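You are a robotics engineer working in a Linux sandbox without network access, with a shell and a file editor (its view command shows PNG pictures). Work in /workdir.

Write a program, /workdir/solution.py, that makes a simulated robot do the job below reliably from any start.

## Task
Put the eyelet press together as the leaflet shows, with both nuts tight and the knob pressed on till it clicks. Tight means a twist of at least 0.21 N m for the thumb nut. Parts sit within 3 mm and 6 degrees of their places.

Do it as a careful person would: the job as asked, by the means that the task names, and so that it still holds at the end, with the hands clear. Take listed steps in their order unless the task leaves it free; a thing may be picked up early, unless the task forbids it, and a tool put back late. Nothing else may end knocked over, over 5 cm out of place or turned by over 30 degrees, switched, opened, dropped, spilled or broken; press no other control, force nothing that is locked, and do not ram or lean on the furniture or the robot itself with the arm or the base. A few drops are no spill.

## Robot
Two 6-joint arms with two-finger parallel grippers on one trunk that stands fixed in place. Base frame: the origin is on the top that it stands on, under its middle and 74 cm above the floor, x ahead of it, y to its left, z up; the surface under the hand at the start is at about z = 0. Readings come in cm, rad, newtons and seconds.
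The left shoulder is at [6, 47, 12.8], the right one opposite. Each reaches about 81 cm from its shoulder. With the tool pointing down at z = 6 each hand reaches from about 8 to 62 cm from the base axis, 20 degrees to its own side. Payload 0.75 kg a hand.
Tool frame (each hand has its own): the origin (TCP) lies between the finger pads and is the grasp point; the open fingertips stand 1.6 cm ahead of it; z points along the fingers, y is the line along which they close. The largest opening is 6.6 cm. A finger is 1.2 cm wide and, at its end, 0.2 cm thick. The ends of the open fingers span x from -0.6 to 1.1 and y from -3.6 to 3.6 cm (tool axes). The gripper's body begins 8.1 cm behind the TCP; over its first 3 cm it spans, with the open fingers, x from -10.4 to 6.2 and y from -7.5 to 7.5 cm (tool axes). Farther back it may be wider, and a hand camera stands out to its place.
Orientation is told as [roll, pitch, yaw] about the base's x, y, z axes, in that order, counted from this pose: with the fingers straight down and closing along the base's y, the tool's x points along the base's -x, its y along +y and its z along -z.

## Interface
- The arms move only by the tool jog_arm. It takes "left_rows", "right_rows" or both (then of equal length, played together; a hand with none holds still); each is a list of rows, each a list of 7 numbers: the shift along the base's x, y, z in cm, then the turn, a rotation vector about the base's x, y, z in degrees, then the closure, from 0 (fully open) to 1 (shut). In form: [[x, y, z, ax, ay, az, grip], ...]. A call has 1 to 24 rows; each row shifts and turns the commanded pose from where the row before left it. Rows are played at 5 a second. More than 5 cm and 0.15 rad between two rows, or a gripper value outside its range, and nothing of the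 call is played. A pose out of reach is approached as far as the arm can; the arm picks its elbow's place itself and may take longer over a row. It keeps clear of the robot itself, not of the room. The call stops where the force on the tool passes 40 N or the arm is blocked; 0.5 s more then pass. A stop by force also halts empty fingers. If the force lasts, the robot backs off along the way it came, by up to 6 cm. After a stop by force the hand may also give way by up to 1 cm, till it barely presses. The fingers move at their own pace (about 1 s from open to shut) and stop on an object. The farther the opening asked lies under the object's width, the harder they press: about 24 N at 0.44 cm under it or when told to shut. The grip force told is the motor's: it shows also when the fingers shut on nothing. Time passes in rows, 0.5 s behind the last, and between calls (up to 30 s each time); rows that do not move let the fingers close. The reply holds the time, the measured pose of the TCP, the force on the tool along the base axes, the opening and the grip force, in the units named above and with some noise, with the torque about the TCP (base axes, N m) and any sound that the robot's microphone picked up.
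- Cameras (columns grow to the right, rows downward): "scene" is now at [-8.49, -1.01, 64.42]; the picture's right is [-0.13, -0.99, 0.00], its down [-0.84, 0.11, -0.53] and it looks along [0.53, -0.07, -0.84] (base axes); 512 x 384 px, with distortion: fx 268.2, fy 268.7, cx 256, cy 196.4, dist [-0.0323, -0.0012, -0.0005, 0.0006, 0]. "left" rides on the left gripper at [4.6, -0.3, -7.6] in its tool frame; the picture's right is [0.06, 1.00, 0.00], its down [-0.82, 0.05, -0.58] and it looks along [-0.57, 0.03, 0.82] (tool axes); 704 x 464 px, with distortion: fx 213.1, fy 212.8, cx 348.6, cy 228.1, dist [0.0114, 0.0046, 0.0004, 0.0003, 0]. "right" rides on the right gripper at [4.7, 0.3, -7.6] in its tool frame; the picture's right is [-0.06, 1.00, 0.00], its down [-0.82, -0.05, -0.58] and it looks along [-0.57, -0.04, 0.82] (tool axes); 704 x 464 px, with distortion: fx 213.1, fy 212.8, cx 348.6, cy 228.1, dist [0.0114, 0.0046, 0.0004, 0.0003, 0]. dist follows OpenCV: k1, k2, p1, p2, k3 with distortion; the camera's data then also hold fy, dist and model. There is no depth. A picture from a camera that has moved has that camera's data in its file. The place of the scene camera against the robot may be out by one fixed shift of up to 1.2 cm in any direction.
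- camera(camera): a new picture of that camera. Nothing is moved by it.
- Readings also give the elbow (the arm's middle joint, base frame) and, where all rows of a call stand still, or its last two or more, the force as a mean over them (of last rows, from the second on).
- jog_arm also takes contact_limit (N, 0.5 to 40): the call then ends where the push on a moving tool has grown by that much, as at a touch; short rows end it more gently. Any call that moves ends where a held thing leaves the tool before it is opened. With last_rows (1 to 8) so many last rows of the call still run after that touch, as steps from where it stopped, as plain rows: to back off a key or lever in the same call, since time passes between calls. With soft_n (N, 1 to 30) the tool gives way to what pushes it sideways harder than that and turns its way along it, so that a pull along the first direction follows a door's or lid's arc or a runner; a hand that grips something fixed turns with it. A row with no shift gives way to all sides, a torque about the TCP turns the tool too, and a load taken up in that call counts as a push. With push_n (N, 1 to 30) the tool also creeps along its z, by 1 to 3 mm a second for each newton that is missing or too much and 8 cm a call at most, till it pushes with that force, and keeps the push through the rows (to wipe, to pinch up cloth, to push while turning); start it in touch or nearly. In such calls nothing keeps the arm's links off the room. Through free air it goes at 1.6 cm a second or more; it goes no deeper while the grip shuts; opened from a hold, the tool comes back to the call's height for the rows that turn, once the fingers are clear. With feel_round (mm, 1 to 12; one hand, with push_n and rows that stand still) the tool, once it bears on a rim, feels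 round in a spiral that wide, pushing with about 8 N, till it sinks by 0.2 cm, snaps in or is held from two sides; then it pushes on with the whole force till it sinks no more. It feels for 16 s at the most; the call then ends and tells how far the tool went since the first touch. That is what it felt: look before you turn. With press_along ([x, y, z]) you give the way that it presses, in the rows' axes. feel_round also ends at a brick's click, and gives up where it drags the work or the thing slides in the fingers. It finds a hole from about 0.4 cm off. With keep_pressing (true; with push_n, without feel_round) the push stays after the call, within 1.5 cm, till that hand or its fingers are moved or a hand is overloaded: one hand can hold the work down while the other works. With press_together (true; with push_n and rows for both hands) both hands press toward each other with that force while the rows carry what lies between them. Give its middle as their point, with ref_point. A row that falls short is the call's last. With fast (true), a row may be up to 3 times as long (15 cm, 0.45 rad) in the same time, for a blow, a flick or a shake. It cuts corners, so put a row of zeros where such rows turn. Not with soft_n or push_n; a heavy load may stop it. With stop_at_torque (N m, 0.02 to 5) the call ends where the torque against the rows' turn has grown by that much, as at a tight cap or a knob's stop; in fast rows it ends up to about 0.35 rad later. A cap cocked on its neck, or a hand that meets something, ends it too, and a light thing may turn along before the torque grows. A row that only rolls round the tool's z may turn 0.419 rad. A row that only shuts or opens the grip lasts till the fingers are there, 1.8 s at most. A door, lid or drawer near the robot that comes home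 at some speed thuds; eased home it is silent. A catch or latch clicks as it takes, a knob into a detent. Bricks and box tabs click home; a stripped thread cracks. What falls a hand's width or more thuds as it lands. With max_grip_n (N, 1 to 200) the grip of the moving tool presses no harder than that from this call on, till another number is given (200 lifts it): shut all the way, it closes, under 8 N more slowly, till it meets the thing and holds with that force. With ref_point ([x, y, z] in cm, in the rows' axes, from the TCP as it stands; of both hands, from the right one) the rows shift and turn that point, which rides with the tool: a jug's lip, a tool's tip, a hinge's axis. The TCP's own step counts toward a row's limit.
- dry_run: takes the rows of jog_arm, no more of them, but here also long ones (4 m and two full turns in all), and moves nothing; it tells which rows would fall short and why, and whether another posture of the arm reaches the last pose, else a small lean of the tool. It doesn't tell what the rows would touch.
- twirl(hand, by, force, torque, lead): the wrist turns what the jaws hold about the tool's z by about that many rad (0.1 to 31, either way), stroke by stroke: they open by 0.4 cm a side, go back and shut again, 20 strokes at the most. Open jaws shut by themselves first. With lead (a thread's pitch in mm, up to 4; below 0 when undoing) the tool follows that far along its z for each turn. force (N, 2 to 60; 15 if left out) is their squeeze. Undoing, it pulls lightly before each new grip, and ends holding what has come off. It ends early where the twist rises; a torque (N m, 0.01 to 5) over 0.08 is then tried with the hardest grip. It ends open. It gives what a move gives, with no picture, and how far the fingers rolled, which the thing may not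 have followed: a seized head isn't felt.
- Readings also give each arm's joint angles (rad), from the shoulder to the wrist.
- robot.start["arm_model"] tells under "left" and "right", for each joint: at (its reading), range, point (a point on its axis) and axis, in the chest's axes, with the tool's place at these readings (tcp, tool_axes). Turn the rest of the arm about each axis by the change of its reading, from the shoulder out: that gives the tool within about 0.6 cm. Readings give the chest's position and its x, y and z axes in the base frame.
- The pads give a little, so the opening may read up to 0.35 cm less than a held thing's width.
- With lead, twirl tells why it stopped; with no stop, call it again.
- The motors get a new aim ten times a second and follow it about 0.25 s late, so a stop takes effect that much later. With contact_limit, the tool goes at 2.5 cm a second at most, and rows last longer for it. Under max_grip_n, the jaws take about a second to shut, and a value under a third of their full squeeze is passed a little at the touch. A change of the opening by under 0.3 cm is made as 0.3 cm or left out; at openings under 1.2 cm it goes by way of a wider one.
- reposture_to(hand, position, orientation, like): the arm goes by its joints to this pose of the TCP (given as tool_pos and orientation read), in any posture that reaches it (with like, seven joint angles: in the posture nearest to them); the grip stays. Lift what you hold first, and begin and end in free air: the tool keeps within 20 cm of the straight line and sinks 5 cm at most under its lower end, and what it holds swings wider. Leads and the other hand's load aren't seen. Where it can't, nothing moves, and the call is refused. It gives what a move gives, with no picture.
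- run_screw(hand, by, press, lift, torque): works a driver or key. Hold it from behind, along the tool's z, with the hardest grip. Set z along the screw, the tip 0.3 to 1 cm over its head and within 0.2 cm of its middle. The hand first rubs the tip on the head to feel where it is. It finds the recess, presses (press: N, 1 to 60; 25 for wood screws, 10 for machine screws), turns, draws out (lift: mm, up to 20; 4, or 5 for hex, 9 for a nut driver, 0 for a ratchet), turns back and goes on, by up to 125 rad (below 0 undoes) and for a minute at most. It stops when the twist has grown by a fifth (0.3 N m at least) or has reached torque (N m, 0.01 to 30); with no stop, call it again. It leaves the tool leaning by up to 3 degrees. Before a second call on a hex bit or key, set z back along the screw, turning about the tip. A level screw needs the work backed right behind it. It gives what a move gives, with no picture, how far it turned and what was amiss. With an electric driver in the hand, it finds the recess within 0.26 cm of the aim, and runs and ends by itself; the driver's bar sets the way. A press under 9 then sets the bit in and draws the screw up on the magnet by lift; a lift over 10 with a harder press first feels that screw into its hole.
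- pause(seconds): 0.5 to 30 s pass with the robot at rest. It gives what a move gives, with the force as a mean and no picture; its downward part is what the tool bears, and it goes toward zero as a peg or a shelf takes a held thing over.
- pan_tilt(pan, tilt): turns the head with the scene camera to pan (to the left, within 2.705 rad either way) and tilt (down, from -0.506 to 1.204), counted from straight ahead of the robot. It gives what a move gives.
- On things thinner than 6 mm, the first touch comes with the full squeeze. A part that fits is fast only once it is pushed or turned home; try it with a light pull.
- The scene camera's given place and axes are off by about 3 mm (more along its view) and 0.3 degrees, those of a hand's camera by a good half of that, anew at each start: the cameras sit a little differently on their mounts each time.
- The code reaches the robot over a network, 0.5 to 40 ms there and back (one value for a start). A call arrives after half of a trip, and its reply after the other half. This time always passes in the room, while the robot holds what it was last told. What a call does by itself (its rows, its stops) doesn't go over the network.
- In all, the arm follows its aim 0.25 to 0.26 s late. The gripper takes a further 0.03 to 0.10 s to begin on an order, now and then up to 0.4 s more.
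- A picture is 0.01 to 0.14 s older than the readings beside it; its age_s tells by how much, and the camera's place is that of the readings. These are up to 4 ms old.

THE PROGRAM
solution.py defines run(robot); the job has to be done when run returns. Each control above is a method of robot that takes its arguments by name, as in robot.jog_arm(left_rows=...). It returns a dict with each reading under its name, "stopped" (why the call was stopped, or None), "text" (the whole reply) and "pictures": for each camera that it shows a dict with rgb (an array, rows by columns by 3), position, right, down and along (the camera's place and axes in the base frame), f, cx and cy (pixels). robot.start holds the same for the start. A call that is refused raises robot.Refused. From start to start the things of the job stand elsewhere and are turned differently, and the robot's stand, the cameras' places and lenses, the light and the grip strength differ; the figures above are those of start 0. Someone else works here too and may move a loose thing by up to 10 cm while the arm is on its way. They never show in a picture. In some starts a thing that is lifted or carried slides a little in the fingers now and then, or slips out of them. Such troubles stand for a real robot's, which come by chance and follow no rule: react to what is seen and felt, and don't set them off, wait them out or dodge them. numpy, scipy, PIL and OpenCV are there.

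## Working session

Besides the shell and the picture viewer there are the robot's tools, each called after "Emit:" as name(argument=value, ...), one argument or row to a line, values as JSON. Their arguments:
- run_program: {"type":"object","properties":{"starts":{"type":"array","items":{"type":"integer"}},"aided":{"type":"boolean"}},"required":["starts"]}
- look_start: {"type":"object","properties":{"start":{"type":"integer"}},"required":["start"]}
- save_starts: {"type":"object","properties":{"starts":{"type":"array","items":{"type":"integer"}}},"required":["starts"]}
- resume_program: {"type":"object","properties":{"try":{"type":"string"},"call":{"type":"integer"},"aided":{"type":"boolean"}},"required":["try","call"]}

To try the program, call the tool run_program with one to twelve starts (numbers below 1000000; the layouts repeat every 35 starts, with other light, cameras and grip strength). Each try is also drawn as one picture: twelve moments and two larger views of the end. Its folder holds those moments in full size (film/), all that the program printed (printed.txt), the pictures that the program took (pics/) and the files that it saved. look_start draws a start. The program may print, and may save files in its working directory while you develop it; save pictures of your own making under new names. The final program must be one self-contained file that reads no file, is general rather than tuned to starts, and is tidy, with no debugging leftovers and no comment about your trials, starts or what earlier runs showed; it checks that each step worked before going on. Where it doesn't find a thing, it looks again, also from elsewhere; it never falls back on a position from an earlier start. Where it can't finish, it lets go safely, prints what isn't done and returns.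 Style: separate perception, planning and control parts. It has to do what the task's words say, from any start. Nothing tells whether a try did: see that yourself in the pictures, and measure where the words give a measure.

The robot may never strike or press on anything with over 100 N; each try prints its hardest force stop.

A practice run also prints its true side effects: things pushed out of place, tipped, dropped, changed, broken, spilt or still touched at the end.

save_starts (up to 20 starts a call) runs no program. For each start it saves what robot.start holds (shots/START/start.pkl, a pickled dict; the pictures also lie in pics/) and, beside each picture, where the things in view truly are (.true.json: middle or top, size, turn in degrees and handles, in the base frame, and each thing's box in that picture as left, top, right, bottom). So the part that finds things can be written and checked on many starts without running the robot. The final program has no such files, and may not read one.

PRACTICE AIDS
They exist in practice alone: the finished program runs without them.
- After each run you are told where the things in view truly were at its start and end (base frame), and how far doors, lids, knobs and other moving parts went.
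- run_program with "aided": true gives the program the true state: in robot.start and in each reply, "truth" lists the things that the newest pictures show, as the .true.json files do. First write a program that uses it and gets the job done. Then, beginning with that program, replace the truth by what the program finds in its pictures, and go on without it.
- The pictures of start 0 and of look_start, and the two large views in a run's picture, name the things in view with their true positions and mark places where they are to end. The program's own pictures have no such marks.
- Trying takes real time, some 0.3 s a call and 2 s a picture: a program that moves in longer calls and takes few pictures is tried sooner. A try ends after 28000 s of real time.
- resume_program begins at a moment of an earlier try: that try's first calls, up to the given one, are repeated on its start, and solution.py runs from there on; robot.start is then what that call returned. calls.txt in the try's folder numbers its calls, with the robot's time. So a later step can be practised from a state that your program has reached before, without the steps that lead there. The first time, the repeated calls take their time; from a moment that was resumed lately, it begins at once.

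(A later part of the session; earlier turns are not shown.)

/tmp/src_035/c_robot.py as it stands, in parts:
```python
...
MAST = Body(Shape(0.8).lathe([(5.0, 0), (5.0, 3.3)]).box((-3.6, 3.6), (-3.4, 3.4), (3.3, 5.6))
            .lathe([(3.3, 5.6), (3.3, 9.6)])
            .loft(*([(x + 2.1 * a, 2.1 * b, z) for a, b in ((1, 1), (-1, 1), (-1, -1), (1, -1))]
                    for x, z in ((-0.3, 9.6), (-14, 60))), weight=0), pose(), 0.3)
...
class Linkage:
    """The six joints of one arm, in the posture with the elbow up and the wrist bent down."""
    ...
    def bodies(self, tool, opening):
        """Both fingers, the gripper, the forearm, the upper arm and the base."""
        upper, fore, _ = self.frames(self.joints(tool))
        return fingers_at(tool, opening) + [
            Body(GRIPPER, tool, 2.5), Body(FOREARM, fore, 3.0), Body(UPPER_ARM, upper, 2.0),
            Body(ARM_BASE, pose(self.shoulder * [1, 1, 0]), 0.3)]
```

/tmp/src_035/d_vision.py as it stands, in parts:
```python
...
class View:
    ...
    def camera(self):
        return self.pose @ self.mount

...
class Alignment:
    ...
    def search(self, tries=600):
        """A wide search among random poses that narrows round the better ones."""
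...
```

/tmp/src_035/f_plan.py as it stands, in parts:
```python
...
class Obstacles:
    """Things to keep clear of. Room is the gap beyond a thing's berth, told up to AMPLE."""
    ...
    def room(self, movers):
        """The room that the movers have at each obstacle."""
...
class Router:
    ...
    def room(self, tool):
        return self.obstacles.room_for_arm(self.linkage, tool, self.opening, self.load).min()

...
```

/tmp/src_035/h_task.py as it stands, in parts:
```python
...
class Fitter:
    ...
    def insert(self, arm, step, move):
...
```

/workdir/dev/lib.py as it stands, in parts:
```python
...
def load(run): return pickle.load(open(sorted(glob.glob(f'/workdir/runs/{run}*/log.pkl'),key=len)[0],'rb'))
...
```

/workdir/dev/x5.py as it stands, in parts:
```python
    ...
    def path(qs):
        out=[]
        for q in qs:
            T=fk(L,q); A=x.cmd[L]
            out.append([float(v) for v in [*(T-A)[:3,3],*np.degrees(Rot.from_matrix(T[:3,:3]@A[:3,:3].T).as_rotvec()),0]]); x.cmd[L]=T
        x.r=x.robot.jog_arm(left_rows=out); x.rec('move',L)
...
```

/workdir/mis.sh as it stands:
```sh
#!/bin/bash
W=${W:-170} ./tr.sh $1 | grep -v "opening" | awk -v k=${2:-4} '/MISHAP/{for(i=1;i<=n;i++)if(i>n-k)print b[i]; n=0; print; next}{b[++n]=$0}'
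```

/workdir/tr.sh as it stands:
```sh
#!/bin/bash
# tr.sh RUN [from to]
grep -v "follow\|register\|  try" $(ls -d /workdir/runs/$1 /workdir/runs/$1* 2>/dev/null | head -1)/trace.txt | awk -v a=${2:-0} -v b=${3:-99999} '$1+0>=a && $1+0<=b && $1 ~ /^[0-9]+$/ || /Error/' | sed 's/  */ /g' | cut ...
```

```bash
cd /workdir && cat src/e_world.py
```

```text
# ======================================================================================
# Perception, second half: what lies where.
# ======================================================================================

# Tints as log(red / green) and log(blue / green), once the board has been scaled to BOARD_RGB.
BOARD_RGB = np.array([190, 155, 110])
PALETTE = {
    "bench": [(0.18, -0.31), (0.3, -0.5), (-0.24, -0.17), (-0.08, -0.28)],
    "brass": [(0.03, -0.55), (0.25, -0.9), (0.45, -1.3)],
    "orange": [(0.55, -0.65)],
    "red": [(0.9, -0.15)],
    "blue": [(-0.27, 0.25)],
    "grey": [(0.03, -0.08)],
}
COLOURS = list(PALETTE)
BENCH_X, BENCH_Y = (-37, 35), (-58, 58)     # where parts are looked for, in the frame of the bed


class ColourMap:
    """A view at half size: each pixel's colour in the palette, and whether known things explain it."""

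    def __init__(self, view, board, scenery):
        self.view = view
        image = view.image[::2, ::2]
        wood = list(itertools.product(np.arange(*BOARD_X), np.arange(*BOARD_Y), [0.05]))
        wood = apply(board.pose, wood)
        wood = image[self.pixels(wood[view.shows(wood, scenery)])]
        rgb = image * (BOARD_RGB / np.median(wood + 1, 0) if len(wood) else 1) + 8
        tints = np.log(rgb[..., ::2] / rgb[..., 1:2])
        self.colour = np.argmin([np.min([norm(tints - tint, axis=2) for tint in PALETTE[name]], 0)
                                 for name in COLOURS], 0).astype(np.int8)
        self.brightness = rgb[..., 1].astype(np.int16)
        pixels = 2.0 * np.dstack(np.indices(self.colour.shape)[::-1])
        self.ground = view.on_level(pixels, 0).astype(np.float32)
        known = (TABLE.distance(self.ground) > 0.1) | ~view.shows(self.ground, [])
        self.explained = known.reshape(self.colour.shape)
        for body in scenery:
            self.explain(body)

    def pixels(self, points):
        """The rows and columns where points appear."""
        return tuple(np.rint(self.view.project(points) / 2).astype(int).T[::-1])

    def _covered(self, body, grow):
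        return body.hides(self.view.eye, self.ground, grow).reshape(self.colour.shape)

    def _coloured_like(self, body):
        return np.isin(COLOURS, body.colours)[self.colour]

    def explain(self, body):
        if body.colours:
            self.explained |= self._covered(body, 0.3 + body.berth) & self._coloured_like(body)

    def compare(self, body):
        """The share of the pixels just outside a body that have its colour, and its brightness."""
        inside, coloured = self._covered(body, 0.1), self._coloured_like(body) & ~self.explained
        rim = self._covered(body, 0.45) & ~inside
        return (rim & coloured).sum() / (rim.sum() + 1), self.brightness[inside & coloured]


class Space:
    """The cells of the space above the bench in which the views agree on an unexplained colour."""

    PITCH = 0.5

    def __init__(self, maps, board, scenery):
        ticks = [np.arange(*span, self.PITCH) for span in (BENCH_X, BENCH_Y, (-0.6, 18))]
        self.board, self.frame = board, board.pose @ pose([each[0] for each in ticks])
        self.size = [len(each) for each in ticks]
        x, y, z = np.meshgrid(*ticks, indexing="ij", sparse=True)
        cells = np.argwhere((z < 7) | (abs(x) < 7) & (abs(y) < 11))
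        colours = np.concatenate([self._vote(self.points(some), maps, scenery)
                                  for some in np.array_split(cells, 24)])
        self.cells, self.colours = cells[colours > 0], np.array(COLOURS)[colours[colours > 0]]
        for body in scenery:
            self.remove(body, 0.25)

    @staticmethod
    def _vote(points, maps, scenery):
        """For each point the colour that most views agree on, or else that of the bench."""
        votes, news = np.zeros((2, len(points), len(COLOURS)), np.int8)
        for each in maps:
            seen = np.flatnonzero(votes[:, 0] <= len(maps) / 3)
            seen = seen[each.view.shows(points[seen], scenery)]
            pixels = each.pixels(points[seen])
            votes[seen, each.colour[pixels]] += 1
            news[seen, each.colour[pixels]] += ~each.explained[pixels]
        return ((votes >= 0.6 * votes.sum(1, keepdims=True)) & (news >= 2)).argmax(1)

    def points(self, cells):
        return apply(self.frame, self.PITCH * cells)

    def remove(self, body, margin):
        kept = body.distance(self.points(self.cells)) > margin
        self.cells, self.colours = self.cells[kept], self.colours[kept]

    def blobs(self, colours):
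        """Groups of cells of some colours that hang together and have the first one among them."""
        chosen = np.isin(self.colours, colours)
        cells, first = self.cells[chosen], self.colours[chosen] == colours[0]
        plan = np.zeros(self.size[:2], np.uint8)
        plan[cells[:, 0], cells[:, 1]] = 1
        plan = cv2.dilate(plan, None, iterations=len(colours) - 1)
        labels = cv2.connectedComponents(plan)[1][cells[:, 0], cells[:, 1]]
        return [cells[labels == label] for label in np.flatnonzero(np.bincount(labels[first]) >= 4)]

    def _best_place(self, kind, at, blob):
        """The pose shifted level to where the part takes in most of a blob, and how much that is."""
        strides = np.array([1024 * 128, 128, 1])
        middle = np.array([512, 512, 64])
        own = np.rint(apply(inv(self.frame) @ at, kind.filling) / self.PITCH).astype(int)
        pairs = np.nonzero(blob[:, None, 2] == own[:, 2])
        shifts = (blob @ strides)[pairs[0]] - (own @ strides)[pairs[1]]
        shifts, counts = np.unique(np.r_[shifts, 0] + middle @ strides, return_counts=True)
        best = shifts[counts >= 0.9 * counts.max(), None] // strides % (2 * middle) - middle
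        shift = best[norm(best - best.mean(0), axis=1).argmin()]
        return counts.max(), shifted(at, self.frame[:3, :3] @ (self.PITCH * shift))

    def placements(self, kind, blob, effort):
        """Rough poses of a part in a blob: on the bench, or as high as the blob's top."""
        points = self.points(blob)
        x, y, _ = points.mean(0)
        floor = BOARD_TOP * (self.board.distance(np.array([[x, y, BOARD_TOP / 2]]))[0] < 0)
        for rest in kind.rests:
            raised = points[:, 2].max() - np.ptp(kind.shape.corners @ rest[2])
            for level in (floor, raised) if raised > floor + 0.5 else (floor,):
                places = [self._best_place(kind, kind.resting(R, np.array([x, y, level])), blob)
                          for R in kind.attitudes(rest, 15)]
                for count, at in sorted(places, key=lambda place: -place[0])[:4 * effort]:
                    if count * effort > 0.14 * len(kind.filling):
                        yield at


def levelled(part, rests, degrees):
    """The pose of a part that is within so many degrees of a way of resting, set true; else its own."""
    up = part.pose[2, :3]
    level = max((rest[2] @ turn for rest in rests for turn in part.kind.turns), key=lambda way: way @ up)
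    turn = swing(level, up) if angle_between(level, up) < degrees * DEG else np.eye(3)
    return part.pose @ pose(part.shape.middle - turn @ part.shape.middle, turn)


def guess(part, at, shift, turn):
    """A pose with its covariance, for a part that may shift, and turn about its middle."""
    return at, spread_in(pose(apply(at, part.shape.middle)), at, shift, turn)


class Inventory:
    """Tells which part lies where, from views all over the bench."""

    SURE, LIKELY = 0.85, 0.62
    # Each kind comes before those that could be mistaken for a piece of it.
    ORDER = [HEAD, RAM, KNOB, EDGE_GUIDE, LEVER, BOTTOM_DIE, PIN, NUT, TOP_DIE, SPRING, PLUNGER]

    def __init__(self, world, views, fixed):
        self.world, self.fixed = world, fixed
        self.maps = [ColourMap(view, world.board, fixed) for view in views]
        self.space = Space(self.maps, world.board, fixed)

    def place_parts(self):
        loose = sorted(self.world.loose, key=lambda part: self.ORDER.index(part.kind))
        earlier = [(part.kind, part.pose) for part in loose if part.pose is not None]
        for part in loose:
            part.pose = None
        for effort, needed in ((1, self.SURE), (3, self.LIKELY)):
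            for part in loose:
                if part.pose is None:
                    self._find(part, [at for kind, at in earlier if kind is part.kind], effort, needed)

    def _fit(self, part, at, shift, turn):
        middle = apply(at, part.shape.middle)
        maps = sorted(self.maps, key=lambda each: norm(each.view.eye - middle))
        maps = list(itertools.islice((m for m in maps if m.view.shows(middle[None], [])[0]), 4))
        views = [each.view for each in maps]
        return self.world.refit(part, views, guess(part, at, shift, turn)), part.pose, maps

    def _flaws(self, part, maps):
        """What tells against a fit: it overlaps other things, leaves a rim over, or has the wrong shade."""
        filling = apply(part.pose, part.kind.filling)
        others = {*self.fixed, *self.world.things} - {part, self.world.board}
        overlap = sum((other.distance(filling) < 0).mean() for other in others)
        spills, shades = zip(*(each.compare(part) for each in maps))
        low, high = part.kind.looks.brightness
        shades = np.concatenate(shades)
        wrong_shade = ((shades > low) & (shades < high)).sum() <= len(shades) / 2
        return overlap + 1.3 * np.mean(spills) + 0.2 * wrong_shade

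    def _best(self, part, fits, count):
        rated = [(0.0, None)] * count
        for likeness, part.pose, maps in sorted(fits, key=lambda fit: -fit[0]):
            if likeness > rated[-1][0]:
                rated.append((likeness - self._flaws(part, maps), part.pose))
                rated = sorted(rated, key=lambda fit: -fit[0])[:count]
        return [fit for fit in rated if fit[0] > 0]

    def _search(self, part, guesses):
        best = self._best(part, [self._fit(part, at, (0.4, 0.4, 0.3), (3, 3, 10)) for at in guesses], 4)
        best += self._best(part, [self._fit(part, at, 0.2, 6) for _, at in best], 1)
        return max(best, key=lambda fit: fit[0], default=(0, None))

    def _find(self, part, earlier, effort, needed):
        score, at = self._search(part, earlier)
        if score < 0.95:
            fresh = [at for blob in self.space.blobs(part.colours)
                     for at in self.space.placements(part.kind, blob, effort)]
            score, at = self._search(part, earlier + fresh)
        part.pose = at if score > needed else None
        if score > needed:
            self._settle(part)
            self.space.remove(part, 0.6)
            for each in self.maps:
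                each.explain(part)

    def _settle(self, part):
        """Take a part to rest in one of its usual ways, unless the views tell otherwise."""
        likeness, free, _ = self._fit(part, part.pose, 0.1, 2)
        at = levelled(part, part.kind.rests[:3], 9)
        if not np.allclose(at, free):
            low = apply(at, part.shape.corners)[:, 2].min()
            floor = next((z for z in (0, BOARD_TOP) if abs(z - low) < 0.3), low)
            at = shifted(at, (floor - low) * EZ)
            if self._fit(part, at, (0.2, 0.2, 0.03), (0.1, 0.1, 4))[0] > likeness - 0.08:
                part.tilt_doubt = 0.35
                return
        part.pose, part.tilt_doubt = free, 2.0


class World:
    """What is known of the work place. The bed fixes the frame, even if its board slides."""

    def __init__(self):
        self.bed = self.board = self.leaflet = self.surroundings = None
        self.parts = [Part(step.kind) for step in LEAFLET]
        self.seated = []

    @property
    def fixture(self):
        return [self.bed, self.board, *self.seated]

    @property
    def loose(self):
        return [part for part in self.parts if part not in self.seated]

    @property
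    def things(self):
        return [self.bed, self.board, self.leaflet, *(p for p in self.parts if p.pose is not None)]

    def place_bed(self, at):
        self.bed = Body(bed_shape(), at, colours=("blue",))
        self.board = Body(board_shape(), at, colours=())
        self.leaflet = Body(leaflet_shape(), at @ pose([24.1, 0, -BOARD_TOP]), 0.8, COLOURS[1:])
        self.surroundings = Body(surroundings_shape(), at, 0.5, COLOURS[1:])

    def _move_bed(self, view, at):
        """Stand the bed level at a pose, taking along a view that has been placed against it."""
        at = pose([*at[:2, 3], BOARD_TOP], rot(yaw_of(at) * EZ))
        view.pose = at @ inv(self.bed.pose) @ view.pose
        self.place_bed(at)

    def locate_bed(self, view):
        """Find bed and leaflet in an overview; the mast's foot tells where the camera truly is."""
        red, green, blue = np.moveaxis(view.image + 5, 2, 0)
        fits = []
        for ratio in (1.3, 1.15, 1.0):
            mask = np.uint8((blue > 1.17 * ratio * red) & (blue > ratio * green))
            _, _, stats, middles = cv2.connectedComponentsWithStats(mask)
            for middle in middles[stats[:, cv2.CC_STAT_AREA] > 300]:
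                bed = Body(bed_shape(), pose(view.on_level(middle, BOARD_TOP + BED_TOP)[0] - BED_TOP * EZ))
                fit = Alignment(bed, [view], [bed], [], spread((1.5, 1.5, 0.6), (0.3, 0.3, 5)))
                fits.append((fit.search().refine().agreement, bed.pose))
        agreement, at = max(fits, key=lambda fit: fit[0], default=(0, None))
        if agreement < 0.5:
            return False
        self.place_bed(at)
        self.register(view, spread_in(at, view.pose, 0.3, (0.3, 0.3, 1)))
        self._move_bed(view, camera_pose(view.picture) @ inv(view.pose) @ at)
        mast = Body(MAST.shape, pose())
        Alignment(mast, [view], [mast], [], spread((0.8, 0.8, 0.05), 0.1), 1.5).search().refine()
        self._move_bed(view, inv(mast.pose) @ self.bed.pose)
        self.fit_leaflet([view], 4)
        return True

    def fit_leaflet(self, views, aside):
        doubt = spread((0.5, aside, 0.05), (0.1, 0.1, 2))
        Alignment(self.leaflet, views, [self.leaflet], self.fixture, doubt).search().refine()

    def fix(self, part):
        """Count a part as seated; it is then known well enough to be passed closely."""
        self.seated.append(part)
        part.berth = self.bed.berth

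    def host(self, step):
        return next((part for part in self.seated if part.kind is step.host), None)

    def seat(self, step):
        """Where a step's part belongs, given how its host sits."""
        if step.host is None:
            return self.bed.pose @ step.seat
        return self.host(step).pose @ inv(step_of(step.host).seat) @ step.seat

    def review_seat(self, step, views):
        """The same, after a new look at the host."""
        if host := self.host(step):
            at = self.seat(step_of(step.host))
            self.refit(host, views, (at, spread(0.06, (0.7, 0.3, 0.3))), (at, spread(0.15, (4, 1, 0.7))))
        return self.seat(step)

    def register(self, view, doubt):
        """Refine a view's pose on the bed, the board and the seated parts."""
        return Alignment(view, [view], self.fixture, self.things, doubt, 4).search().refine()

    def refit(self, part, views, *guesses):
        """Fit a part from guesses, each a pose and its covariance; later ones have to be clearly better.

        Returns its likeness: about 1 where the views bear out as many of its edges as they usually do.
        """
        part.pose = guesses[0][0]
        if part.kind is SPRING:
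            views = views + [view.stripes(part) for view in views]
        fits = []
        for part.pose, covariance in guesses:
            fit = Alignment(part, views, [part], self.things, covariance, 2).search().refine()
            fits.append((fit.agreement - 0.07 * bool(fits), fit.agreement, part.pose))
        _, agreement, part.pose = max(fits, key=lambda fit: fit[0])
        return agreement / part.kind.looks.clarity
```

```bash
cd /workdir && python3 - <<'E'
import pickle,collections,re
d=pickle.load(open('runs/034_start0/dry.pkl','rb'))
print(d[0][1].keys())
c=collections.Counter(re.sub(r'[-\d.]+','#',r['text'])[:260] for T,r in d)
for k,v in c.most_common(8): print(v,k)
for T,r in d[:40]:
    if 'meet' in r['text']: print(r); break
E
W=170 ./mis.sh 035_start101 4 | cut -c1-260 | head -60
```

```text
dict_keys(['stopped', 'text', 'every row is in reach', 'truth', 'pictures'])
951 every row is in reach
255 left hand would fall short: row #, # (row #: joint # at its end (# is at the shoulder); short by # cm and # rad; another posture of the arm reaches the last pose)
116 left hand would fall short: row # (row #: the arm would meet the robot's body; short by # cm and # rad; no clear posture reaches the last pose from here)
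71 left hand would fall short: row # (row #: the arm would meet the robot's body; short by # cm and # rad; no clear posture reaches the last pose from here; it does with the tool turned by [#, #, #] rad about the base axes)
58 left hand would fall short: row # (row #: joint # at its end (# is at the shoulder); short by # cm and # rad; another posture of the arm reaches the last pose)
15 left hand would fall short: row #, # (row #: joint # at its end (# is at the shoulder); short by # cm and # rad; no clear posture reaches the last pose from here; it does with the tool turned by [#, #, #] rad about the base axes)
12 left hand would fall short: row #, # (row #: joint # at its end (# is at the shoulder); short by # cm and # rad; no clear posture reaches the last pose from here)
9 left hand would fall short: row #, # (row #: the arm would meet the robot's body; short by # cm and # rad; another posture of the arm reaches the last pose)
{'stopped': None, 'text': "left hand would fall short: row 2 (row 2: the arm would meet the robot's body; short by 1.1 cm and 0.0 rad; no clear posture reaches the last pose from here; it does with the tool turned by [-0.105, 0.209, -0.105] rad about the base axes)", 'left hand would fall short': "row 2 (row 2: the arm would meet the robot's body; short by 1.1 cm and 0.0 rad; no clear posture reaches the last pose from here; it does with the tool turned by [-0.105, 0.209, -0.105] rad about the base axes)", 'truth': [{'name': 'bottom die', 'centre': [27.0, 13.0, 5.2], 'size': [2.8, 2.8, 3.4], 'yaw': -90.0, 'tilt': 0, 'foot_top_z': [3.5, 6.9]}, {'name': 'edge guide', 'centre': [15.3, 32.3, 1.8], 'size': [8.4, 1.4, 1.8], 'yaw': -54.0, 'tilt': 0, 'foot_top_z': [0.9, 2.7]}, {'name': 'return spring', 'centre': [21.7, 14.9, 3.2], 'size': [2.3, 2.3, 4.6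], 'yaw': 108.0, 'tilt': 0, 'foot_top_z': [0.9, 5.5]}, {'name': 'return spring', 'centre': [8.5, 18.6, 2.3], 'size': [2.3, 2.3, 4.6], 'yaw': 45.0, 'tilt': 0, 'foot_top_z': [0.0, 4.6]}, {'name': 'ram bar', 'centre': [41.3, 28.5, 1.7], 'size': [16.4, 3.2, 1.6], 'yaw': -64.0, 'tilt': 0, 'foot_top_z': [0.9, 2.5]}, {'name': 'top die', 'centre': [30.9, 33.9, 3.2], 'size': [2.4, 2.4, 4.6], 'yaw': 144.0, 'tilt': 0, 'foot_top_z': [0.9, 5.5]}, {'name': 'press head', 'centre': [27.9, -40.6, 4.0], 'size': [16.4, 4.2, 6.2], 'yaw': 79.0, 'tilt': 0, 'foot_top_z': [0.9, 7.1]}, {'name': 'plunger', 'centre': [29.8, 28.9, 3.4], 'size': [2.1, 2.1, 5.0], 'yaw': 144.0, 'tilt': 0, 'foot_top_z': [0.9, 5.9]}, {'name': 'cam lever', 'centre': [36.1, -3.3, 5.5], 'size': [4.0, 2.5, 9.2], 'yaw': 162.0, 'tilt': 0, 'foot_top_z': [0.9, 10.1]}, {'name': 'pivot pin', 'centre': [28.6, -29.0, 3.1], 'size': [1.6, 1.6, 6.5], 'yaw': -92.0, 'tilt': 117, 'foot_top_z': [0.9, 5.3]}, {'name': 'thumb nut', 'centre': [15.4, -26.5, 1.7], 'size': [2.8, 2.8, 1.5], 'yaw': 1.0, 'tilt': 0, 'foot_top_z': [0.9, 2.4]}, {'name': 'thumb nut', 'centre': [7.7, -24.0, 0.8], 'size': [2.8, 2.8, 1.5], 'yaw': -30.0, 'tilt': 0, 'foot_top_z': [0.0, 1.5]}, {'name': 'lever knob', 'centre': [7.1, -31.8, 1.8], 'size': [3.0, 3.0, 3.6], 'yaw': 28.0, 'tilt': 0, 'foot_top_z': [0.0, 3.6]}, {'name': 'packing card', 'centre': [52.5, 74.8, 6.4], 'size': [16.0, 11.0, 0.2], 'yaw': 0.0, 'tilt': 89, 'foot_top_z': [0.9, 11.9]}, {'name': 'roll of pouch cloth', 'centre': [50.4, -75.0, 4.2], 'size': [9.6, 60.8, 8.4], 'yaw': -180.0, 'tilt': 0, 'foot_top_z': [0.0, 8.4]}, {'name': 'packing card', 'centre': [52.5, 78.4, 6.4], 'size': [16.0, 11.0, 0.2], 'yaw': 0.0, 'tilt': 89, 'foot_top_z': [0.9, 11.9]}], 'pictures': {}}
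145 refit return spring [ -1.6 -0.1 0.6 mm -0.9 0.3 0.1] 1.16 at [-196.8 309.8 -11.6 mm 4.0 3.3 0.0] [145]
148 aim 19,8,22 2,21,-10 4,6,-1 | 0.0 -0.0 0.1 F 0.1 -0.7 1.6
150 > jog_arm left hand out of reach, approached as far as the arm can: row 1 (row 1: the arm would meet the robot's body; short by 0.3 cm and 0.0 rad)
150 slide 19,8,107 21,4,84 | -0.0 -0.1 0.4 F 0.7 -0.1 1.7
151 !! MISHAP the fingers did not get round the return spring
346 refit thumb nut [ 0.3 -1.5 -0.2 mm 0.0 -0.1 -0.3] 0.88 at [-123.0 -63.7 4.4 mm 8.9 -89.8 0.0] [346]
348 aim 8,21,46 9,-5,29 | 0.0 0.1 -0.2 F -0.1 -0.8 1.5
349 > jog_arm right hand out of reach, approached as far as the arm can: row 2 (row 2: the arm would meet the robot's body; short by 0.7 cm and 0.0 rad)
349 slide 6,-10,236 | -0.1 0.2 -0.3 F 0.1 -0.7 1.9
350 !! MISHAP the fingers did not get round the thumb nut
387 plan R 0.0 | [ 5.9 -4.3 2.3] lean 15 az 95 q5 -8 | [ 31.2 -20. 3.2] lean 0 az 90 q5 47 Station 53.6s
390 refit thumb nut [ -0.2 -2.0 -0.1 mm 0.0 -0.1 0.7] 0.90 at [-123.3 -63.9 4.8 mm 9.3 -89.6 -0.0] [390]
392 refit thumb nut [ 0.1 -0.1 0.2 mm 0.0 -0.0 -0.4] 0.83 at [-123.3 -64.0 5.0 mm 8.7 -89.7 0.0] [392]
396 > jog_arm right hand out of reach, approached as far as the arm can: row 4 (row 4: the arm would meet the robot's body; short by 0.4 cm and 0.0 rad)
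396 !! MISHAP something is in the way of the right hand
437 refit thumb nut [ -0.1 0.2 0.0 mm -0.0 0.1 -0.3] 0.76 at [-123.2 -63.1 4.6 mm 10.2 -89.3 0.0] [437]
438 aim 2,7,-3 | 0.1 -0.0 0.1 F 1.0 0.0 1.2
439 > jog_arm right hand out of reach, approached as far as the arm can: row 2 (row 2: the arm would meet the robot's body; short by 0.6 cm and 0.0 rad)
439 slide 6,-5,185 | -0.0 0.0 -0.1 F 0.4 0.6 0.8
440 !! MISHAP the fingers did not get round the thumb nut
481 refit thumb nut [ -0.1 1.0 -0.0 mm -0.0 0.0 -0.3] 0.98 at [-123.3 -62.2 4.4 mm 9.0 -89.6 0.0] [481]
482 aim 4,5,-23 | 0.1 -0.1 0.1 F 0.8 -9.7 -0.7
484 > jog_arm left hand out of reach, approached as far as the arm can: row 1 (row 1: the arm would meet the robot's body; short by 0.6 cm and 0.017 rad)
484 slide -3,11,86 -1,6,73 | -0.2 0.1 -0.2 F 1.1 -1.6 0.1
485 !! MISHAP the fingers did not get round the thumb nut
526 refit thumb nut [ 0.1 0.0 -0.1 mm -0.0 0.1 -0.1] 0.74 at [-123.2 -63.2 4.4 mm 11.0 -89.1 -0.0] [526]
527 aim -8,-3,14 | 0.1 -0.1 -0.2 F 0.1 -0.3 1.0
528 > jog_arm right hand out of reach, approached as far as the arm can: row 1 (row 1: the arm would meet the robot's body; short by 0.5 cm and 0.017 rad)
528 slide -10,-9,222 | -0.0 -0.0 0.0 F 0.2 -2.0 1.3
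529 !! MISHAP the fingers did not get round the thumb nut
570 refit thumb nut [ 0.3 -0.0 -0.1 mm 0.1 -1.0 -0.9] 0.95 at [-122.7 -63.4 4.1 mm 8.0 -91.7 0.0] [570]
572 aim -6,-14,-1 6,11,6 | 0.1 -0.0 0.1 F -0.2 0.1 1.8
573 > jog_arm right hand out of reach, approached as far as the arm can: row 1 (row 1: the arm would meet the robot's body; short by 0.6 cm and 0.017 rad)
573 slide 6,11,234 | 0.1 -0.0 0.1 F -0.3 0.6 1.2
574 !! MISHAP the fingers did not get round the thumb nut
```

```bash
cd /workdir && cat dev/lib.py | head -60; cat > /tmp/g1.py <<'E'
import sys; sys.path.insert(0,'/workdir/dev')
import glob,pickle,re,numpy as np
exec(''.join(open(f).read() for f in sorted(glob.glob('/workdir/src/[a-y]_*.py'))))
d=pickle.load(open('runs/034_start0/dry.pkl','rb'))
L=Linkage(1); np.set_printoptions(precision=1,suppress=True,linewidth=200)
rows=[]
for i,(T,r) in enumerate(d):
    if i%3!=2: continue
    t=r['text']
    if 'every row' in t: s=0
    elif re.search(r"short: row 2 \(row 2: the arm would meet",t): s=float(re.search(r'short by ([\d.]+)',t)[1])+.01
    else: continue
    b=L.bodies(T,3.5); ob=Obstacles([MAST])
    rows.append((s,ob.room(b[:2])[0],ob.room(b[2:3])[0],ob.room(b[3:4])[0],*T[:3,3]))
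R=np.array(rows); print(len(R),(R[:,0]>0).sum())
print(R[R[:,0]>0][np.argsort(R[R[:,0]>0][:,1:4].min(1))])
ok=R[R[:,0]==0]; print(ok[np.argsort(ok[:,1:4].min(1))][:25])
E
python3 /tmp/g1.py
```

```text
import glob,pickle,json,time,sys,os
for _f in sorted(glob.glob('/workdir/src/[a-y]_*.py')): exec(compile(open(_f).read(),_f,'exec'))
from PIL import Image
from scipy.spatial.transform import Rotation as Rot
np.set_printoptions(precision=2,suppress=True,linewidth=200)
def tp(r,h): return pose(r[h+'_tool_pos'],Rot.from_euler('xyz',r[h+'_orientation']).as_matrix()@POINTING_DOWN)
def draw(view,bodies,scenery=(),sc=2,crop=None,at=None,flip=True):
    im=cv2.resize(view.rgb,None,fx=sc,fy=sc,interpolation=cv2.INTER_CUBIC)
    for k,b in enumerate(bodies):
        o=Outline(view,[b],list(bodies)+list(scenery),max(1.5,6/sc))
        if not len(o): continue
        for p in (o.in_picture()[0]+0.5)*sc-0.5: cv2.circle(im,(int(round(p[0])),int(round(p[1]))),1 if sc>1.6 else 0,(255,0,255) if k==0 else (0,255,0),-1)
    if crop:
        c=view.project(bodies[0].middle if at is None else at)*sc; im=cv2.getRectSubPix(im,crop,(float(c[0]),float(c[1])))
    return np.ascontiguousarray(im[::-1,::-1]) if flip and view.size[0]==704 else im
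def label(im,t):
    im=np.ascontiguousarray(im); cv2.putText(im,t,(3,14),0,.5,(0,0,0),3); cv2.putText(im,t,(3,14),0,.5,(255,255,0),1); return im
def sheet(ims,cols,name='a'):
    h=max(i.shape[0] for i in ims); w=max(i.shape[1] for i in ims); M=np.zeros((h*((len(ims)+cols-1)//cols),w*min(cols,len(ims)),3),np.uint8)
    for k,i in enumerate(ims): M[h*(k//cols):h*(k//cols)+i.shape[0],w*(k%cols):w*(k%cols)+i.shape[1]]=i
    Image.fromarray(M).save(f'/workdir/view/{name}.png')
def load(run): return pickle.load(open(sorted(glob.glob(f'/workdir/runs/{run}*/log.pkl'),key=len)[0],'rb'))
def unpic(e):
    p=dict(next(iter(e['r']['pictures'].values()))); p['rgb']=cv2.imdecode(p['rgb'],-1); return p
KINDS={k.name:k for k in (EDGE_GUIDE,BOTTOM_DIE,SPRING,RAM,TOP_DIE,HEAD,NUT,PLUNGER,LEVER,PIN,KNOB)}
LK=[Linkage(1),Linkage(-1)]
def survey_set(d):
    log=pickle.load(open(d+'/log.pkl','rb')); s=int(d.split('start')[1]); views=[]
    for e in log:
        if e['call']=='camera': last=e
        if e.get('tag')=='bed': B=e['pose']; sc=unpic(last)
        if e.get('tag')=='view':
            i=int(e['arm']=='right'); bod=[LK[k].bodies(*e['arms'][k]) for k in (0,1)]
            v=View(unpic(last),e['pose'],e['mount'],bod[i][:2]+bod[i][4:]+bod[1-i]+[MAST]); v.name=e['arm']; views.append(v)
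    th=json.load(open(f'/workdir/shots/{s%35}/pics/000_scene.true.json'))['things']; bd=[t for t in th if t['name']=='bottom die'][0]['centre']; W=B@inv(pose([bd[0]-3,bd[1]-16,.9]))
    truth=[(KINDS[t['name']],apply(W,t['centre']),t['tilt'],t['yaw']) for t in th if t['name'] in KINDS]
    return s,B,sc,views,truth
SURVEYS=sorted(glob.glob('/workdir/runs/01[56]_*'))
def unpic(e):
    p=dict(next(iter(e['r']['pictures'].values()))); p['rgb']=cv2.imdecode(p['rgb'],-1)
    if p.get('jpg'): p['rgb']=np.ascontiguousarray(p['rgb'][...,::-1])
    return p
def world_of(st):
    w=World(); w.place_bed(st['bed']); w.leaflet=Body(leaflet_shape(),st['leaflet'],1.5)
    for p,T in zip(w.parts,st['parts']): p.pose=T
    w.seated=[w.parts[i] for i in st['seated']]; return w
def view_of(log,n):
    c=next(e for e in log if e['call']=='camera' and e['n']==n); e=[e for e in log if e.get('tag')=='view' and e['pic']==n][-1]; i=int(c['kw']['camera']=='right')
    bod=[LK[k].bodies(e['pose'] if k==i else a['pose'],a['opening']) for k,a in enumerate(e['state']['arms'])]
    v=View(unpic(c),e['pose'],e['mount'],bod[i][:2]+bod[i][4:]+bod[1-i]+[MAST]); v.n=n; return v
def best_q(r,h):
    L=LK[h=='right']; T=tp(r,h); q=np.delete(r[h+'_joint angles'],2)*([-1,1,1,-1,1,-1] if h=='left' else 1); J=L.jacobian(q); W=np.r_[np.full(3,1/.007),np.full(9,1/.0006)]
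    A=np.vstack([J,np.eye(6)])*W[:,None]; b=np.r_[gap(L.tool(q),T),np.zeros(6)]*W; d=np.linalg.lstsq(A,b,rcond=None)[0]; best_q.res=b-A@d; return q+d
def plot(series,name='a',H=220,Wd=1000,sc=None):
    im=np.full((H*len(series),Wd,3),255,np.uint8)
    for k,S in enumerate(series):
        lo,hi=min(np.min(s) for s in S),max(np.max(s) for s in S); cv2.putText(im,'%.1f .. %.1f'%(lo,hi),(3,k*H+14),0,.45,(0,0,0)); cv2.line(im,(0,k*H),(Wd,k*H),(0,0,0)); Y=lambda v:k*H+H-8-(v-lo)/(hi-lo+1e-9)*(H-16)
        if lo<0<hi: cv2.line(im,(0,int(Y(0))),(Wd,int(Y(0))),(190,190,190))
        for v,c in zip(S,((255,0,0),(0,0,255),(0,160,0),(200,0,200),(0,180,180))):
            P=np.c_[10+np.arange(len(v))*(Wd-20)/len(v),Y(np.array(v))].astype(np.int32); cv2.polylines(im,[P],False,c,1,cv2.LINE_AA)
331 2
[[ 0.4  0.1  0.6  3.   8.5 -2.6  2. ]
 [ 0.4  0.3  2.9  3.   3.3  6.5  4.9]]
[[  0.    0.    2.9   3.   -0.5   6.1   4.7]
 [  0.    0.3   0.    1.3   7.    4.5   6.3]
 [  0.    3.    0.    3.   11.1   2.6   7.6]
 [  0.    1.2   0.    0.4   8.5   2.3  17.4]
 [  0.    0.    2.4   3.    5.3   5.9   3.1]
 [  0.    0.    3.    3.   -2.7   5.5   5.7]
 [  0.    1.2   0.    3.   -7.    7.6  18.1]
 [  0.    3.    0.    3.    8.4  12.7   5.4]
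 [  0.    0.1   0.9   3.    4.6   3.6  11.4]
 [  0.    0.1   1.5   2.3   1.3   7.1  16.7]
 [  0.    2.2   0.1   3.   -4.    8.7   5.8]
 [  0.    0.1   1.4   3.    4.9   6.    5.4]
 [  0.    0.3   0.1   3.   -5.7   8.    3.2]
 [  0.    1.9   0.1   1.8  -0.2  11.9  18.4]
 [  0.    2.1   0.1   3.    0.3  10.6  16.6]
 [  0.    2.1   0.1   1.1   7.  -11.1   2.9]
 [  0.    1.1   0.1   3.    7.3   1.    6.3]
 [  0.    0.4   0.1   3.    5.5   2.3   5.7]
 [  0.    0.1   0.6   2.4  11.1  -0.3   4.3]
 [  0.    1.2   0.2   3.    9.8  -0.8   2.1]
 [  0.    0.2   3.    3.   -4.2   3.9  19.9]
 [  0.    0.9   0.2   3.    0.2   8.1  27. ]
 [  0.    3.    0.2   3.    7.6   5.7   7.2]
 [  0.    0.2   3.    3.    2.9   4.9   7.4]
 [  0.    0.7   0.2   3.    9.8  -1.6   5.9]]
```

```bash
cd /workdir && grep -c "out of reach" runs/03[35]*/trace.txt | grep -v ":0"; grep -n "STEP 2\|STEP 3\|STEP 4" runs/035_start104/trace.txt; cat tr.sh; W=190 ./tr.sh 035_start104 95 200 | cut -c1-230 | head -90
```

```text
runs/033_start59/trace.txt:10
runs/035_start101/trace.txt:7
201:138 STEP 2 return spring real 883
746:419 STEP 3 return spring real 1464
1029:540 STEP 4 ram bar real 1698
#!/bin/bash
# tr.sh RUN [from to]
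grep -v "follow\|register\|  try" $(ls -d /workdir/runs/$1 /workdir/runs/$1* 2>/dev/null | head -1)/trace.txt | awk -v a=${2:-0} -v b=${3:-99999} '$1+0>=a && $1+0<=b && $1 ~ /^[0-9]+$/ || /Error/' | sed 's/  */ /g' | cut -c1-${W:-300}
95 opening right 0.00 -> 1.28
102 refit edge guide [ 0.0 -0.1 0.6 mm -0.1 -0.0 -0.0] 0.99 at [ 37.3 1.6 54.9 mm -0.2 -0.1 -0.1] [101, 102]
106 aim 11,-16,3 -15,1,-11 -1,5,-7 | 0.1 -0.1 0.2 F -0.1 0.3 0.4
107 slide 4,5,-12 | -0.1 0.1 -0.2 F 0.3 1.3 1.1
108 slide 8,2,-21 | -0.1 -0.1 -0.2 F -1.5 -1.3 0.1
109 slide 8,4,9 | -0.1 -0.1 -0.2 F -0.8 -1.8 7.2
110 opening right 2.13 -> 2.09
113 refit edge guide [ -0.2 -0.1 -0.1 mm 0.1 -0.1 0.1] 1.05 at [ 38.6 0.3 22.0 mm 0.0 -0.2 -0.1] [112, 113]
113 STEP 1 bottom die real 819
113 plan R 0.5 | [31.9 7.8 7. ] lean 20 az 64 q5 2 | [28.7 -8. 5.2] lean 20 az 0 q5 80 Seat 1.6s
114 opening right 3.90 -> 3.87
117 refit bottom die [ -0.5 -0.4 0.1 mm -0.0 -0.0 -0.0] 0.85 at [ 29.7 159.6 26.5 mm -0.0 -0.0 0.0] [117]
119 refit bottom die [ 0.2 0.2 0.1 mm 0.1 -0.1 0.0] 0.79 at [ 29.9 159.8 26.6 mm 0.1 -0.1 0.0] [119]
120 aim 10,1,9 | 0.1 0.0 0.2 F -3.3 -6.0 -0.1
122 slide 10,-5,103 11,-3,-19 | -0.0 0.1 -0.1 F -2.2 -7.0 -0.4
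123 opening right 0.00 -> 2.68
128 refit bottom die [ 0.1 -0.1 -0.2 mm -0.0 -0.0 -0.0] 0.95 at [ -3.0 -0.4 40.9 mm -0.1 -0.6 0.0] [127, 128]
131 aim -5,-5,-3 6,4,7 | -0.1 -0.1 -0.0 F 1.2 -0.5 1.0
132 slide 3,1,-1 | -0.3 -0.1 0.1 F 0.6 -0.2 0.6
133 slide 2,-4,-5 | -0.4 -0.1 0.1 F -0.1 0.4 -0.6
134 slide 8,0,8 | -0.2 -0.1 -0.2 F -3.0 -0.9 4.9
135 opening right 3.51 -> 3.48
138 refit bottom die [ 0.0 0.4 0.3 mm 0.1 -0.3 0.0] 1.00 at [ 0.9 0.4 8.2 mm -0.1 -0.3 0.0] [137, 138]
138 STEP 2 return spring real 883
138 plan L 0.0 | [27.4 12.5 5.1] lean 20 az -33 q5 -42 | [28.9 -1.7 7.3] lean 20 az -60 q5 -7 Seat 3.0s
139 opening left 3.40 -> 3.41
141 refit return spring [ -1.2 -0.5 -0.0 mm 0.2 0.2 -0.0] 0.92 at [-15.9 203.9 -0.5 mm 0.2 0.2 -0.0] [141]
143 refit return spring [ -0.1 0.0 0.3 mm 0.1 0.2 0.0] 0.96 at [-16.0 204.0 -0.1 mm 0.4 0.3 0.0] [143]
144 aim 1,-2,5 | -0.1 0.2 0.0 F -0.5 -1.2 2.1
146 slide -8,3,101 -22,12,5 | 0.3 0.2 -0.3 F -0.3 -0.1 1.8
147 opening left 0.00 -> 2.09
151 opening right 6.60 -> 6.58
154 refit return spring [ -0.2 -0.6 0.1 mm -5.2 -3.5 0.0] 0.98 at [ -1.1 58.0 170.7 mm -5.3 -3.6 0.0] [153, 154]
157 refit return spring [ 0.5 -0.3 -0.4 mm 0.2 0.0 0.0] 0.99 at [ -0.6 60.8 158.6 mm 0.1 -0.3 0.0] [156, 157]
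160 aim -15,-2,-13 -5,2,-16 | 0.1 0.0 0.1 F 3.6 -7.1 1.4
161 slide -1,1,-0 | 0.0 0.0 0.1 F 3.2 -6.9 1.8
162 slide 1,1,7 | -0.0 0.0 0.1 F 2.6 -6.1 1.8
166 slide 5,-6,160 6,-8,97 6,-6,30 3,3,-8 | 0.1 0.0 0.1 F 3.4 -5.7 0.9
168 refit return spring [ 0.7 -1.0 -1.2 mm -0.2 -0.2 -0.0] 0.98 at [ 0.9 60.8 118.6 mm -0.2 -0.3 0.0] [167, 168]
171 aim -14,7,10 4,1,14 | -0.0 -0.3 0.0 F 0.1 0.0 1.7
173 slide 10,-12,17 9,-12,13 | -0.3 -0.2 0.1 F -0.7 -1.9 1.5
174 slide 10,-13,10 | -0.1 -0.1 0.1 F -0.6 -1.0 0.4
177 slide 10,-13,670 8,-11,602 7,-14,580 | -0.4 -0.1 0.3 F -0.8 2.0 6.6
178 slide 7,-11,558 | -0.3 -0.3 -0.1 F -0.8 2.6 9.4
180 refit return spring [ -0.8 1.3 2.8 mm -0.1 -0.2 0.0] 0.98 at [ -0.1 61.9 90.0 mm -0.4 -0.5 0.0] [179, 180]
181 slide -3,3,574 | -0.4 -0.4 0.0 F -2.8 3.1 7.7
182 slide -6,2,565 | -0.4 -0.3 -0.0 F -3.9 5.9 8.2
182 !! MISHAP the return spring stuck 5.7 cm short
189 refit return spring [ 0.5 -0.4 -0.5 mm 0.2 0.4 0.0] 0.99 at [120.9 141.6 14.6 mm 0.5 0.6 -0.0] [188, 189]
191 aim -5,6,-0 | 0.0 -0.0 0.0 F -0.5 0.2 1.7
193 slide 2,-3,30 10,-11,29 | -0.3 -0.3 0.0 F -0.6 1.2 5.4
194 opening left 2.94 -> 2.90
197 refit return spring [ -0.3 0.4 -1.4 mm 0.2 0.4 -0.0] 0.90 at [120.7 139.3 0.1 mm -0.1 0.1 0.0] [196, 197]
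197 plan L 0.0 | [40.9 6. 5.1] lean 20 az -45 q5 -7 | [28.9 -1.7 7.3] lean 20 az -90 q5 35 Seat 1.2s
198 opening left 3.40 -> 3.41
200 refit return spring [ 2.6 -2.5 -1.1 mm -4.4 -3.8 0.0] 1.04 at [123.3 136.8 -1.0 mm -4.5 -3.7 -0.0] [200]
```

```bash
cd /workdir && W=200 ./tr.sh 035_start104 200 540 | grep "slide\|MISHAP\|opening .* 0.00\|STEP\|plan" | awk 'length($0)>62 || /MISHAP|opening|STEP|F .* [4-9]\.[0-9]$/' | cut -c1-200 | head -70; for r in runs/035*; do echo -n "$r: "; awk '/STEP 2 /{f=1} /STEP 4 /{f=0} f && /opening .* 0.00 ->/{printf "%s ",$NF}' $r/trace.txt; python3 - <<E
import pickle
log=pickle.load(open('$r/log.pkl','rb'))
print(max(max(e['r'].get('left_grip_force',0),e['r'].get('right_grip_force',0)) for e in log if 'r' in e))
E
done
```

```text
206 opening left 0.00 -> 2.09
230 slide -3,-26,662 2,-28,605 3,-26,579 | -0.9 -0.2 -0.1 F -1.8 2.0 7.5
231 slide 6,-25,551 | -1.0 -0.3 0.1 F -1.4 1.7 7.2
234 slide 5,-24,527 | -1.1 -0.3 0.1 F -0.4 2.6 5.9
235 slide 3,-24,489 | -1.2 -0.4 0.1 F 0.5 1.1 5.2
235 !! MISHAP the return spring stuck 4.9 cm short
246 slide -11,2,22 -1,-7,22 | -0.3 -0.0 0.0 F -0.6 0.4 4.3
250 plan L 0.0 | [40.9 6.1 5.1] lean 20 az -76 q5 36 | [28.8 -1.7 7.3] lean 20 az -30 q5 -46 Seat 1.3s
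259 opening left 0.00 -> 2.11
275 slide 1,4,116 -7,-7,63 -5,-24,22 -5,-19,-0 | -0.3 0.0 0.1 F 1.6 -6.2 0.7
286 slide -4,-6,625 -10,-5,556 -9,-5,509 -8,-4,479 | -0.3 0.1 -0.1 F -2.5 1.9 5.3
290 slide -2,-3,434 | -0.4 -0.1 -0.0 F -2.6 1.6 5.3
291 slide -6,-4,415 | -0.3 -0.0 -0.0 F -2.9 1.7 5.2
291 !! MISHAP the return spring stuck 4.1 cm short
295 !! MISHAP stopped in row 8 (left hand): the arm was blocked; the commanded pose is now the measured one
306 slide 1,-7,29 15,-20,26 | -0.2 -0.2 0.0 F -0.4 0.6 7.1
310 plan L 0.0 | [40.9 6. 3.1] lean 20 az -45 q5 -7 | [28.9 -1.7 5.3] lean 20 az -60 q5 -7 Seat 1.7s
319 opening left 0.00 -> 2.09
341 slide 0,-17,37 | -0.2 -0.3 -0.1 F -0.1 -0.5 9.3
345 slide 6,-25,39 | -0.4 -0.2 0.1 F 0.6 0.0 9.2
351 slide 12,-9,40 | -0.4 -0.4 0.1 F -0.3 0.4 4.8
355 !! MISHAP no clear way for the left arm
367 slide -9,8,22 2,1,11 | -0.2 -0.2 0.0 F 0.6 -0.2 6.2
371 plan L 0.0 | [18.4 19.9 5.1] lean 20 az -108 q5 72 | [29. -1.7 7.3] lean 20 az -120 q5 69 Seat 4.1s
380 opening left 0.00 -> 2.11
395 slide 5,3,103 7,-9,40 -1,1,-17 | 0.3 0.2 -0.4 F 3.4 -6.4 0.9
415 slide -5,13,745 -9,6,676 -5,13,571 -6,9,491 -5,12,406 -3,6,345 -6,6,288 -3,8,231 -5,7,140 -5,9,65 -6,8,15 -10,7,5 | -0.4 -0.2 -0.4 F -1.1 2.0 1.4
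419 STEP 3 return spring real 1464
419 plan L 0.0 | [40.2 22.9 4.9] lean 40 az 75 q5 -134 | [ 28.8 -13.8 7.2] lean 40 az -75 q5 13 Seat 1.4s
429 opening left 0.00 -> 2.13
445 slide 9,-5,112 16,-3,36 14,-3,18 | 0.1 -0.4 0.0 F 1.0 -1.9 0.0
460 slide 5,-9,754 2,-11,698 5,-10,642 7,-12,590 4,-13,536 -1,-13,497 | -0.5 0.0 0.2 F 0.5 -2.9 1.6
463 slide -1,-13,440 -4,-15,390 1,-17,351 | -0.8 -0.4 0.0 F 0.8 -2.2 1.8
467 !! MISHAP the return spring stuck 2.8 cm short
483 plan R 0.0 | [ 20.9 -14. 5.1] lean 20 az 31 q5 58 | [ 28.9 -14.3 7.3] lean 20 az 60 q5 -8 Seat 3.8s
493 opening right 0.00 -> 2.09
510 slide -8,-6,118 -5,-10,48 -2,-9,4 | -0.0 -0.2 0.0 F -0.5 1.2 1.0
517 slide 2,26,50 | 0.5 -0.4 0.4 F -2.0 1.0 9.0
536 slide 7,-2,750 7,-4,677 5,-7,616 9,-6,552 8,-10,504 8,-11,442 6,-10,373 8,-11,302 6,-11,233 7,-12,154 9,-13,83 8,-10,22 8,-8,22 | 0.2 -0.0 0.1 F -0.4 -1.9 7.7
540 STEP 4 ram bar real 1698
540 plan L 1.1749999999999998 | [47.8 16.2 3. ] lean 20 az -2 q5 -49 | [29. -6.2 9.8] lean 20 az -90 q5 30 Seat 1.3s
runs/035_start101: 2.16 2.14 23.8
runs/035_start102: 2.12 2.10 34.1
runs/035_start104: 2.09 2.09 2.11 2.09 2.11 2.13 2.09 34.0
runs/035_start71: 2.10 2.10 30.9
runs/035_start73: 2.13 2.10 2.13 31.8
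runs/035_start75: 2.10 2.10 28.8
runs/035_start77: 2.14 2.08 33.9
runs/035_start78: 2.13 2.11 29.1
runs/035_start80: 2.14 2.11 28.9
runs/035_start82: 2.16 2.11 27.9
runs/035_start94: 2.17 2.15 25.9
runs/035_start96: 2.12 2.16 29.8
```

```bash
cd /workdir && cp solution.py /tmp/sol_035.py && cat > solution.py <<'E'
def run(robot):
    def show(tag, r):
        print(tag, r["left_tool_pos"], r["left_ft_force"], r["left_opening"], r["left_grip_force"],
              [(t["centre"], t["tilt"], t["size"]) for t in r.get("truth", []) if t["name"] == "return spring" and t["centre"][2] > 5])
    show("start", robot.start)
    show("cam", robot.start | robot.camera(camera="right"))
    show("light", robot.jog_arm(left_rows=[[0, 0, 0, 0, 0, 0, 1]] * 5, max_grip_n=10))
    for i in range(7):
        show("down", robot.jog_arm(left_rows=[[0, 0, -0.35, 0, 0, 0, 1]] * 2) | {"truth": robot.camera(camera="right")["truth"]})
E
```

```text
(no output)
```

Emit:
resume_program(
  try="035_start104",
  call=177,
  aided=true,
)

```text
start 104: the program ran to its end; ended at 283 s after 16 calls; force stops 0; side effects: press spring0 is still touched; picture: runs/036_start104/film.png
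truly, at the start (base frame, cm): bottom die middle [32.0, 8.0, 5.2], turned -90.0 degrees; edge guide middle [15.9, 30.3, 0.7], turned 65.0 degrees; return spring middle [27.4, 12.4, 3.2], turned 105.0 degrees; return spring middle [18.4, 19.6, 3.2], turned -116.0 degrees; ram bar middle [49.6, 16.1, 1.7], turned -2.0 degrees; top die middle [37.6, 28.3, 3.2], turned -160.0 degrees; press head middle [41.5, -39.7, 4.0], turned 0.0 degrees; plunger middle [34.6, 18.4, 3.5], turned 28.0 degrees; cam lever middle [45.2, 2.5, 5.5], turned -81.0 degrees; pivot pin middle [33.6, -34.0, 3.1], turned -92.0 degrees; thumb nut middle [22.7, -20.9, 1.7], turned 66.0 degrees; thumb nut middle [17.9, -27.2, 1.7], turned 17.0 degrees; lever knob middle [21.3, -44.8, 2.7], turned 166.0 degrees; packing card middle [57.5, 69.8, 6.4], turned 0.0 degrees; packing card middle [57.5, 73.4, 6.4], turned 0.0 degrees; packing card middle [57.5, 77.0, 6.4], turned 0.0 degrees
truly, at the end (base frame, cm): bottom die middle [29.1, -7.9, 3.4], turned -150.0 degrees; edge guide middle [32.9, -7.9, 4.0], turned -90.0 degrees; return spring middle [29.0, -1.8, 6.8], turned 77.0 degrees; return spring middle [18.4, 19.6, 3.2], turned -116.0 degrees; ram bar middle [49.6, 16.1, 1.7], turned -2.0 degrees; top die middle [37.6, 28.3, 3.2], turned -160.0 degrees; press head middle [41.5, -39.7, 4.0], turned 0.0 degrees; plunger middle [34.7, 18.4, 3.4], turned 28.0 degrees; cam lever middle [45.2, 2.5, 5.5], turned -81.0 degrees; lever knob middle [21.3, -44.8, 2.7], turned 166.0 degrees; press bed middle [29.0, -7.9, 8.3], turned -90.0 degrees; press kit board middle [34.0, -8.0, 2.5], turned -90.0 degrees; press leaflet middle [62.6, -10.3, 13.3], turned -92.0 degrees
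start [29.03, -1.47, 14.58] [-1.5, 1.2, 7.3] 2.09 32.9 [([29.1, -1.8, 12.3], 6, [2.3, 2.3, 4.6])]
cam [29.03, -1.47, 14.58] [-1.5, 1.2, 7.3] 2.09 32.9 [([29.1, -1.8, 12.3], 6, [2.3, 2.3, 4.6])]
light [29.03, -1.46, 14.49] [-0.7, 1.5, 4.3] 2.13 11.3 [([29.1, -1.8, 12.2], 5, [2.3, 2.3, 4.6])]
down [28.99, -1.39, 13.63] [-1.2, 3.2, 4.3] 2.13 11.4 [([29.1, -1.8, 11.3], 4, [2.3, 2.3, 4.6])]
down [28.93, -1.39, 12.78] [-1.9, 2.4, 2.7] 2.13 11.4 [([29.0, -1.8, 10.4], 3, [2.3, 2.3, 4.6])]
down [28.96, -1.4, 12.04] [-1.1, 2.2, 3.5] 2.13 11.4 [([29.0, -1.8, 9.7], 2, [2.3, 2.3, 4.6])]
down [28.96, -1.4, 11.37] [0.2, 0.6, 1.7] 2.13 10.9 [([29.0, -1.8, 9.1], 2, [2.3, 2.3, 4.6])]
down [28.97, -1.39, 10.65] [0.6, -0.7, 2.0] 2.13 11.1 [([29.0, -1.8, 8.3], 2, [2.3, 2.3, 4.6])]
down [28.98, -1.4, 9.96] [1.0, -0.7, 1.9] 2.13 11.1 [([29.0, -1.8, 7.6], 2, [2.3, 2.3, 4.6])]
down [28.99, -1.41, 9.16] [-0.1, -0.3, 0.4] 2.13 10.8 [([29.0, -1.8, 6.8], 2, [2.3, 2.3, 4.6])]
```

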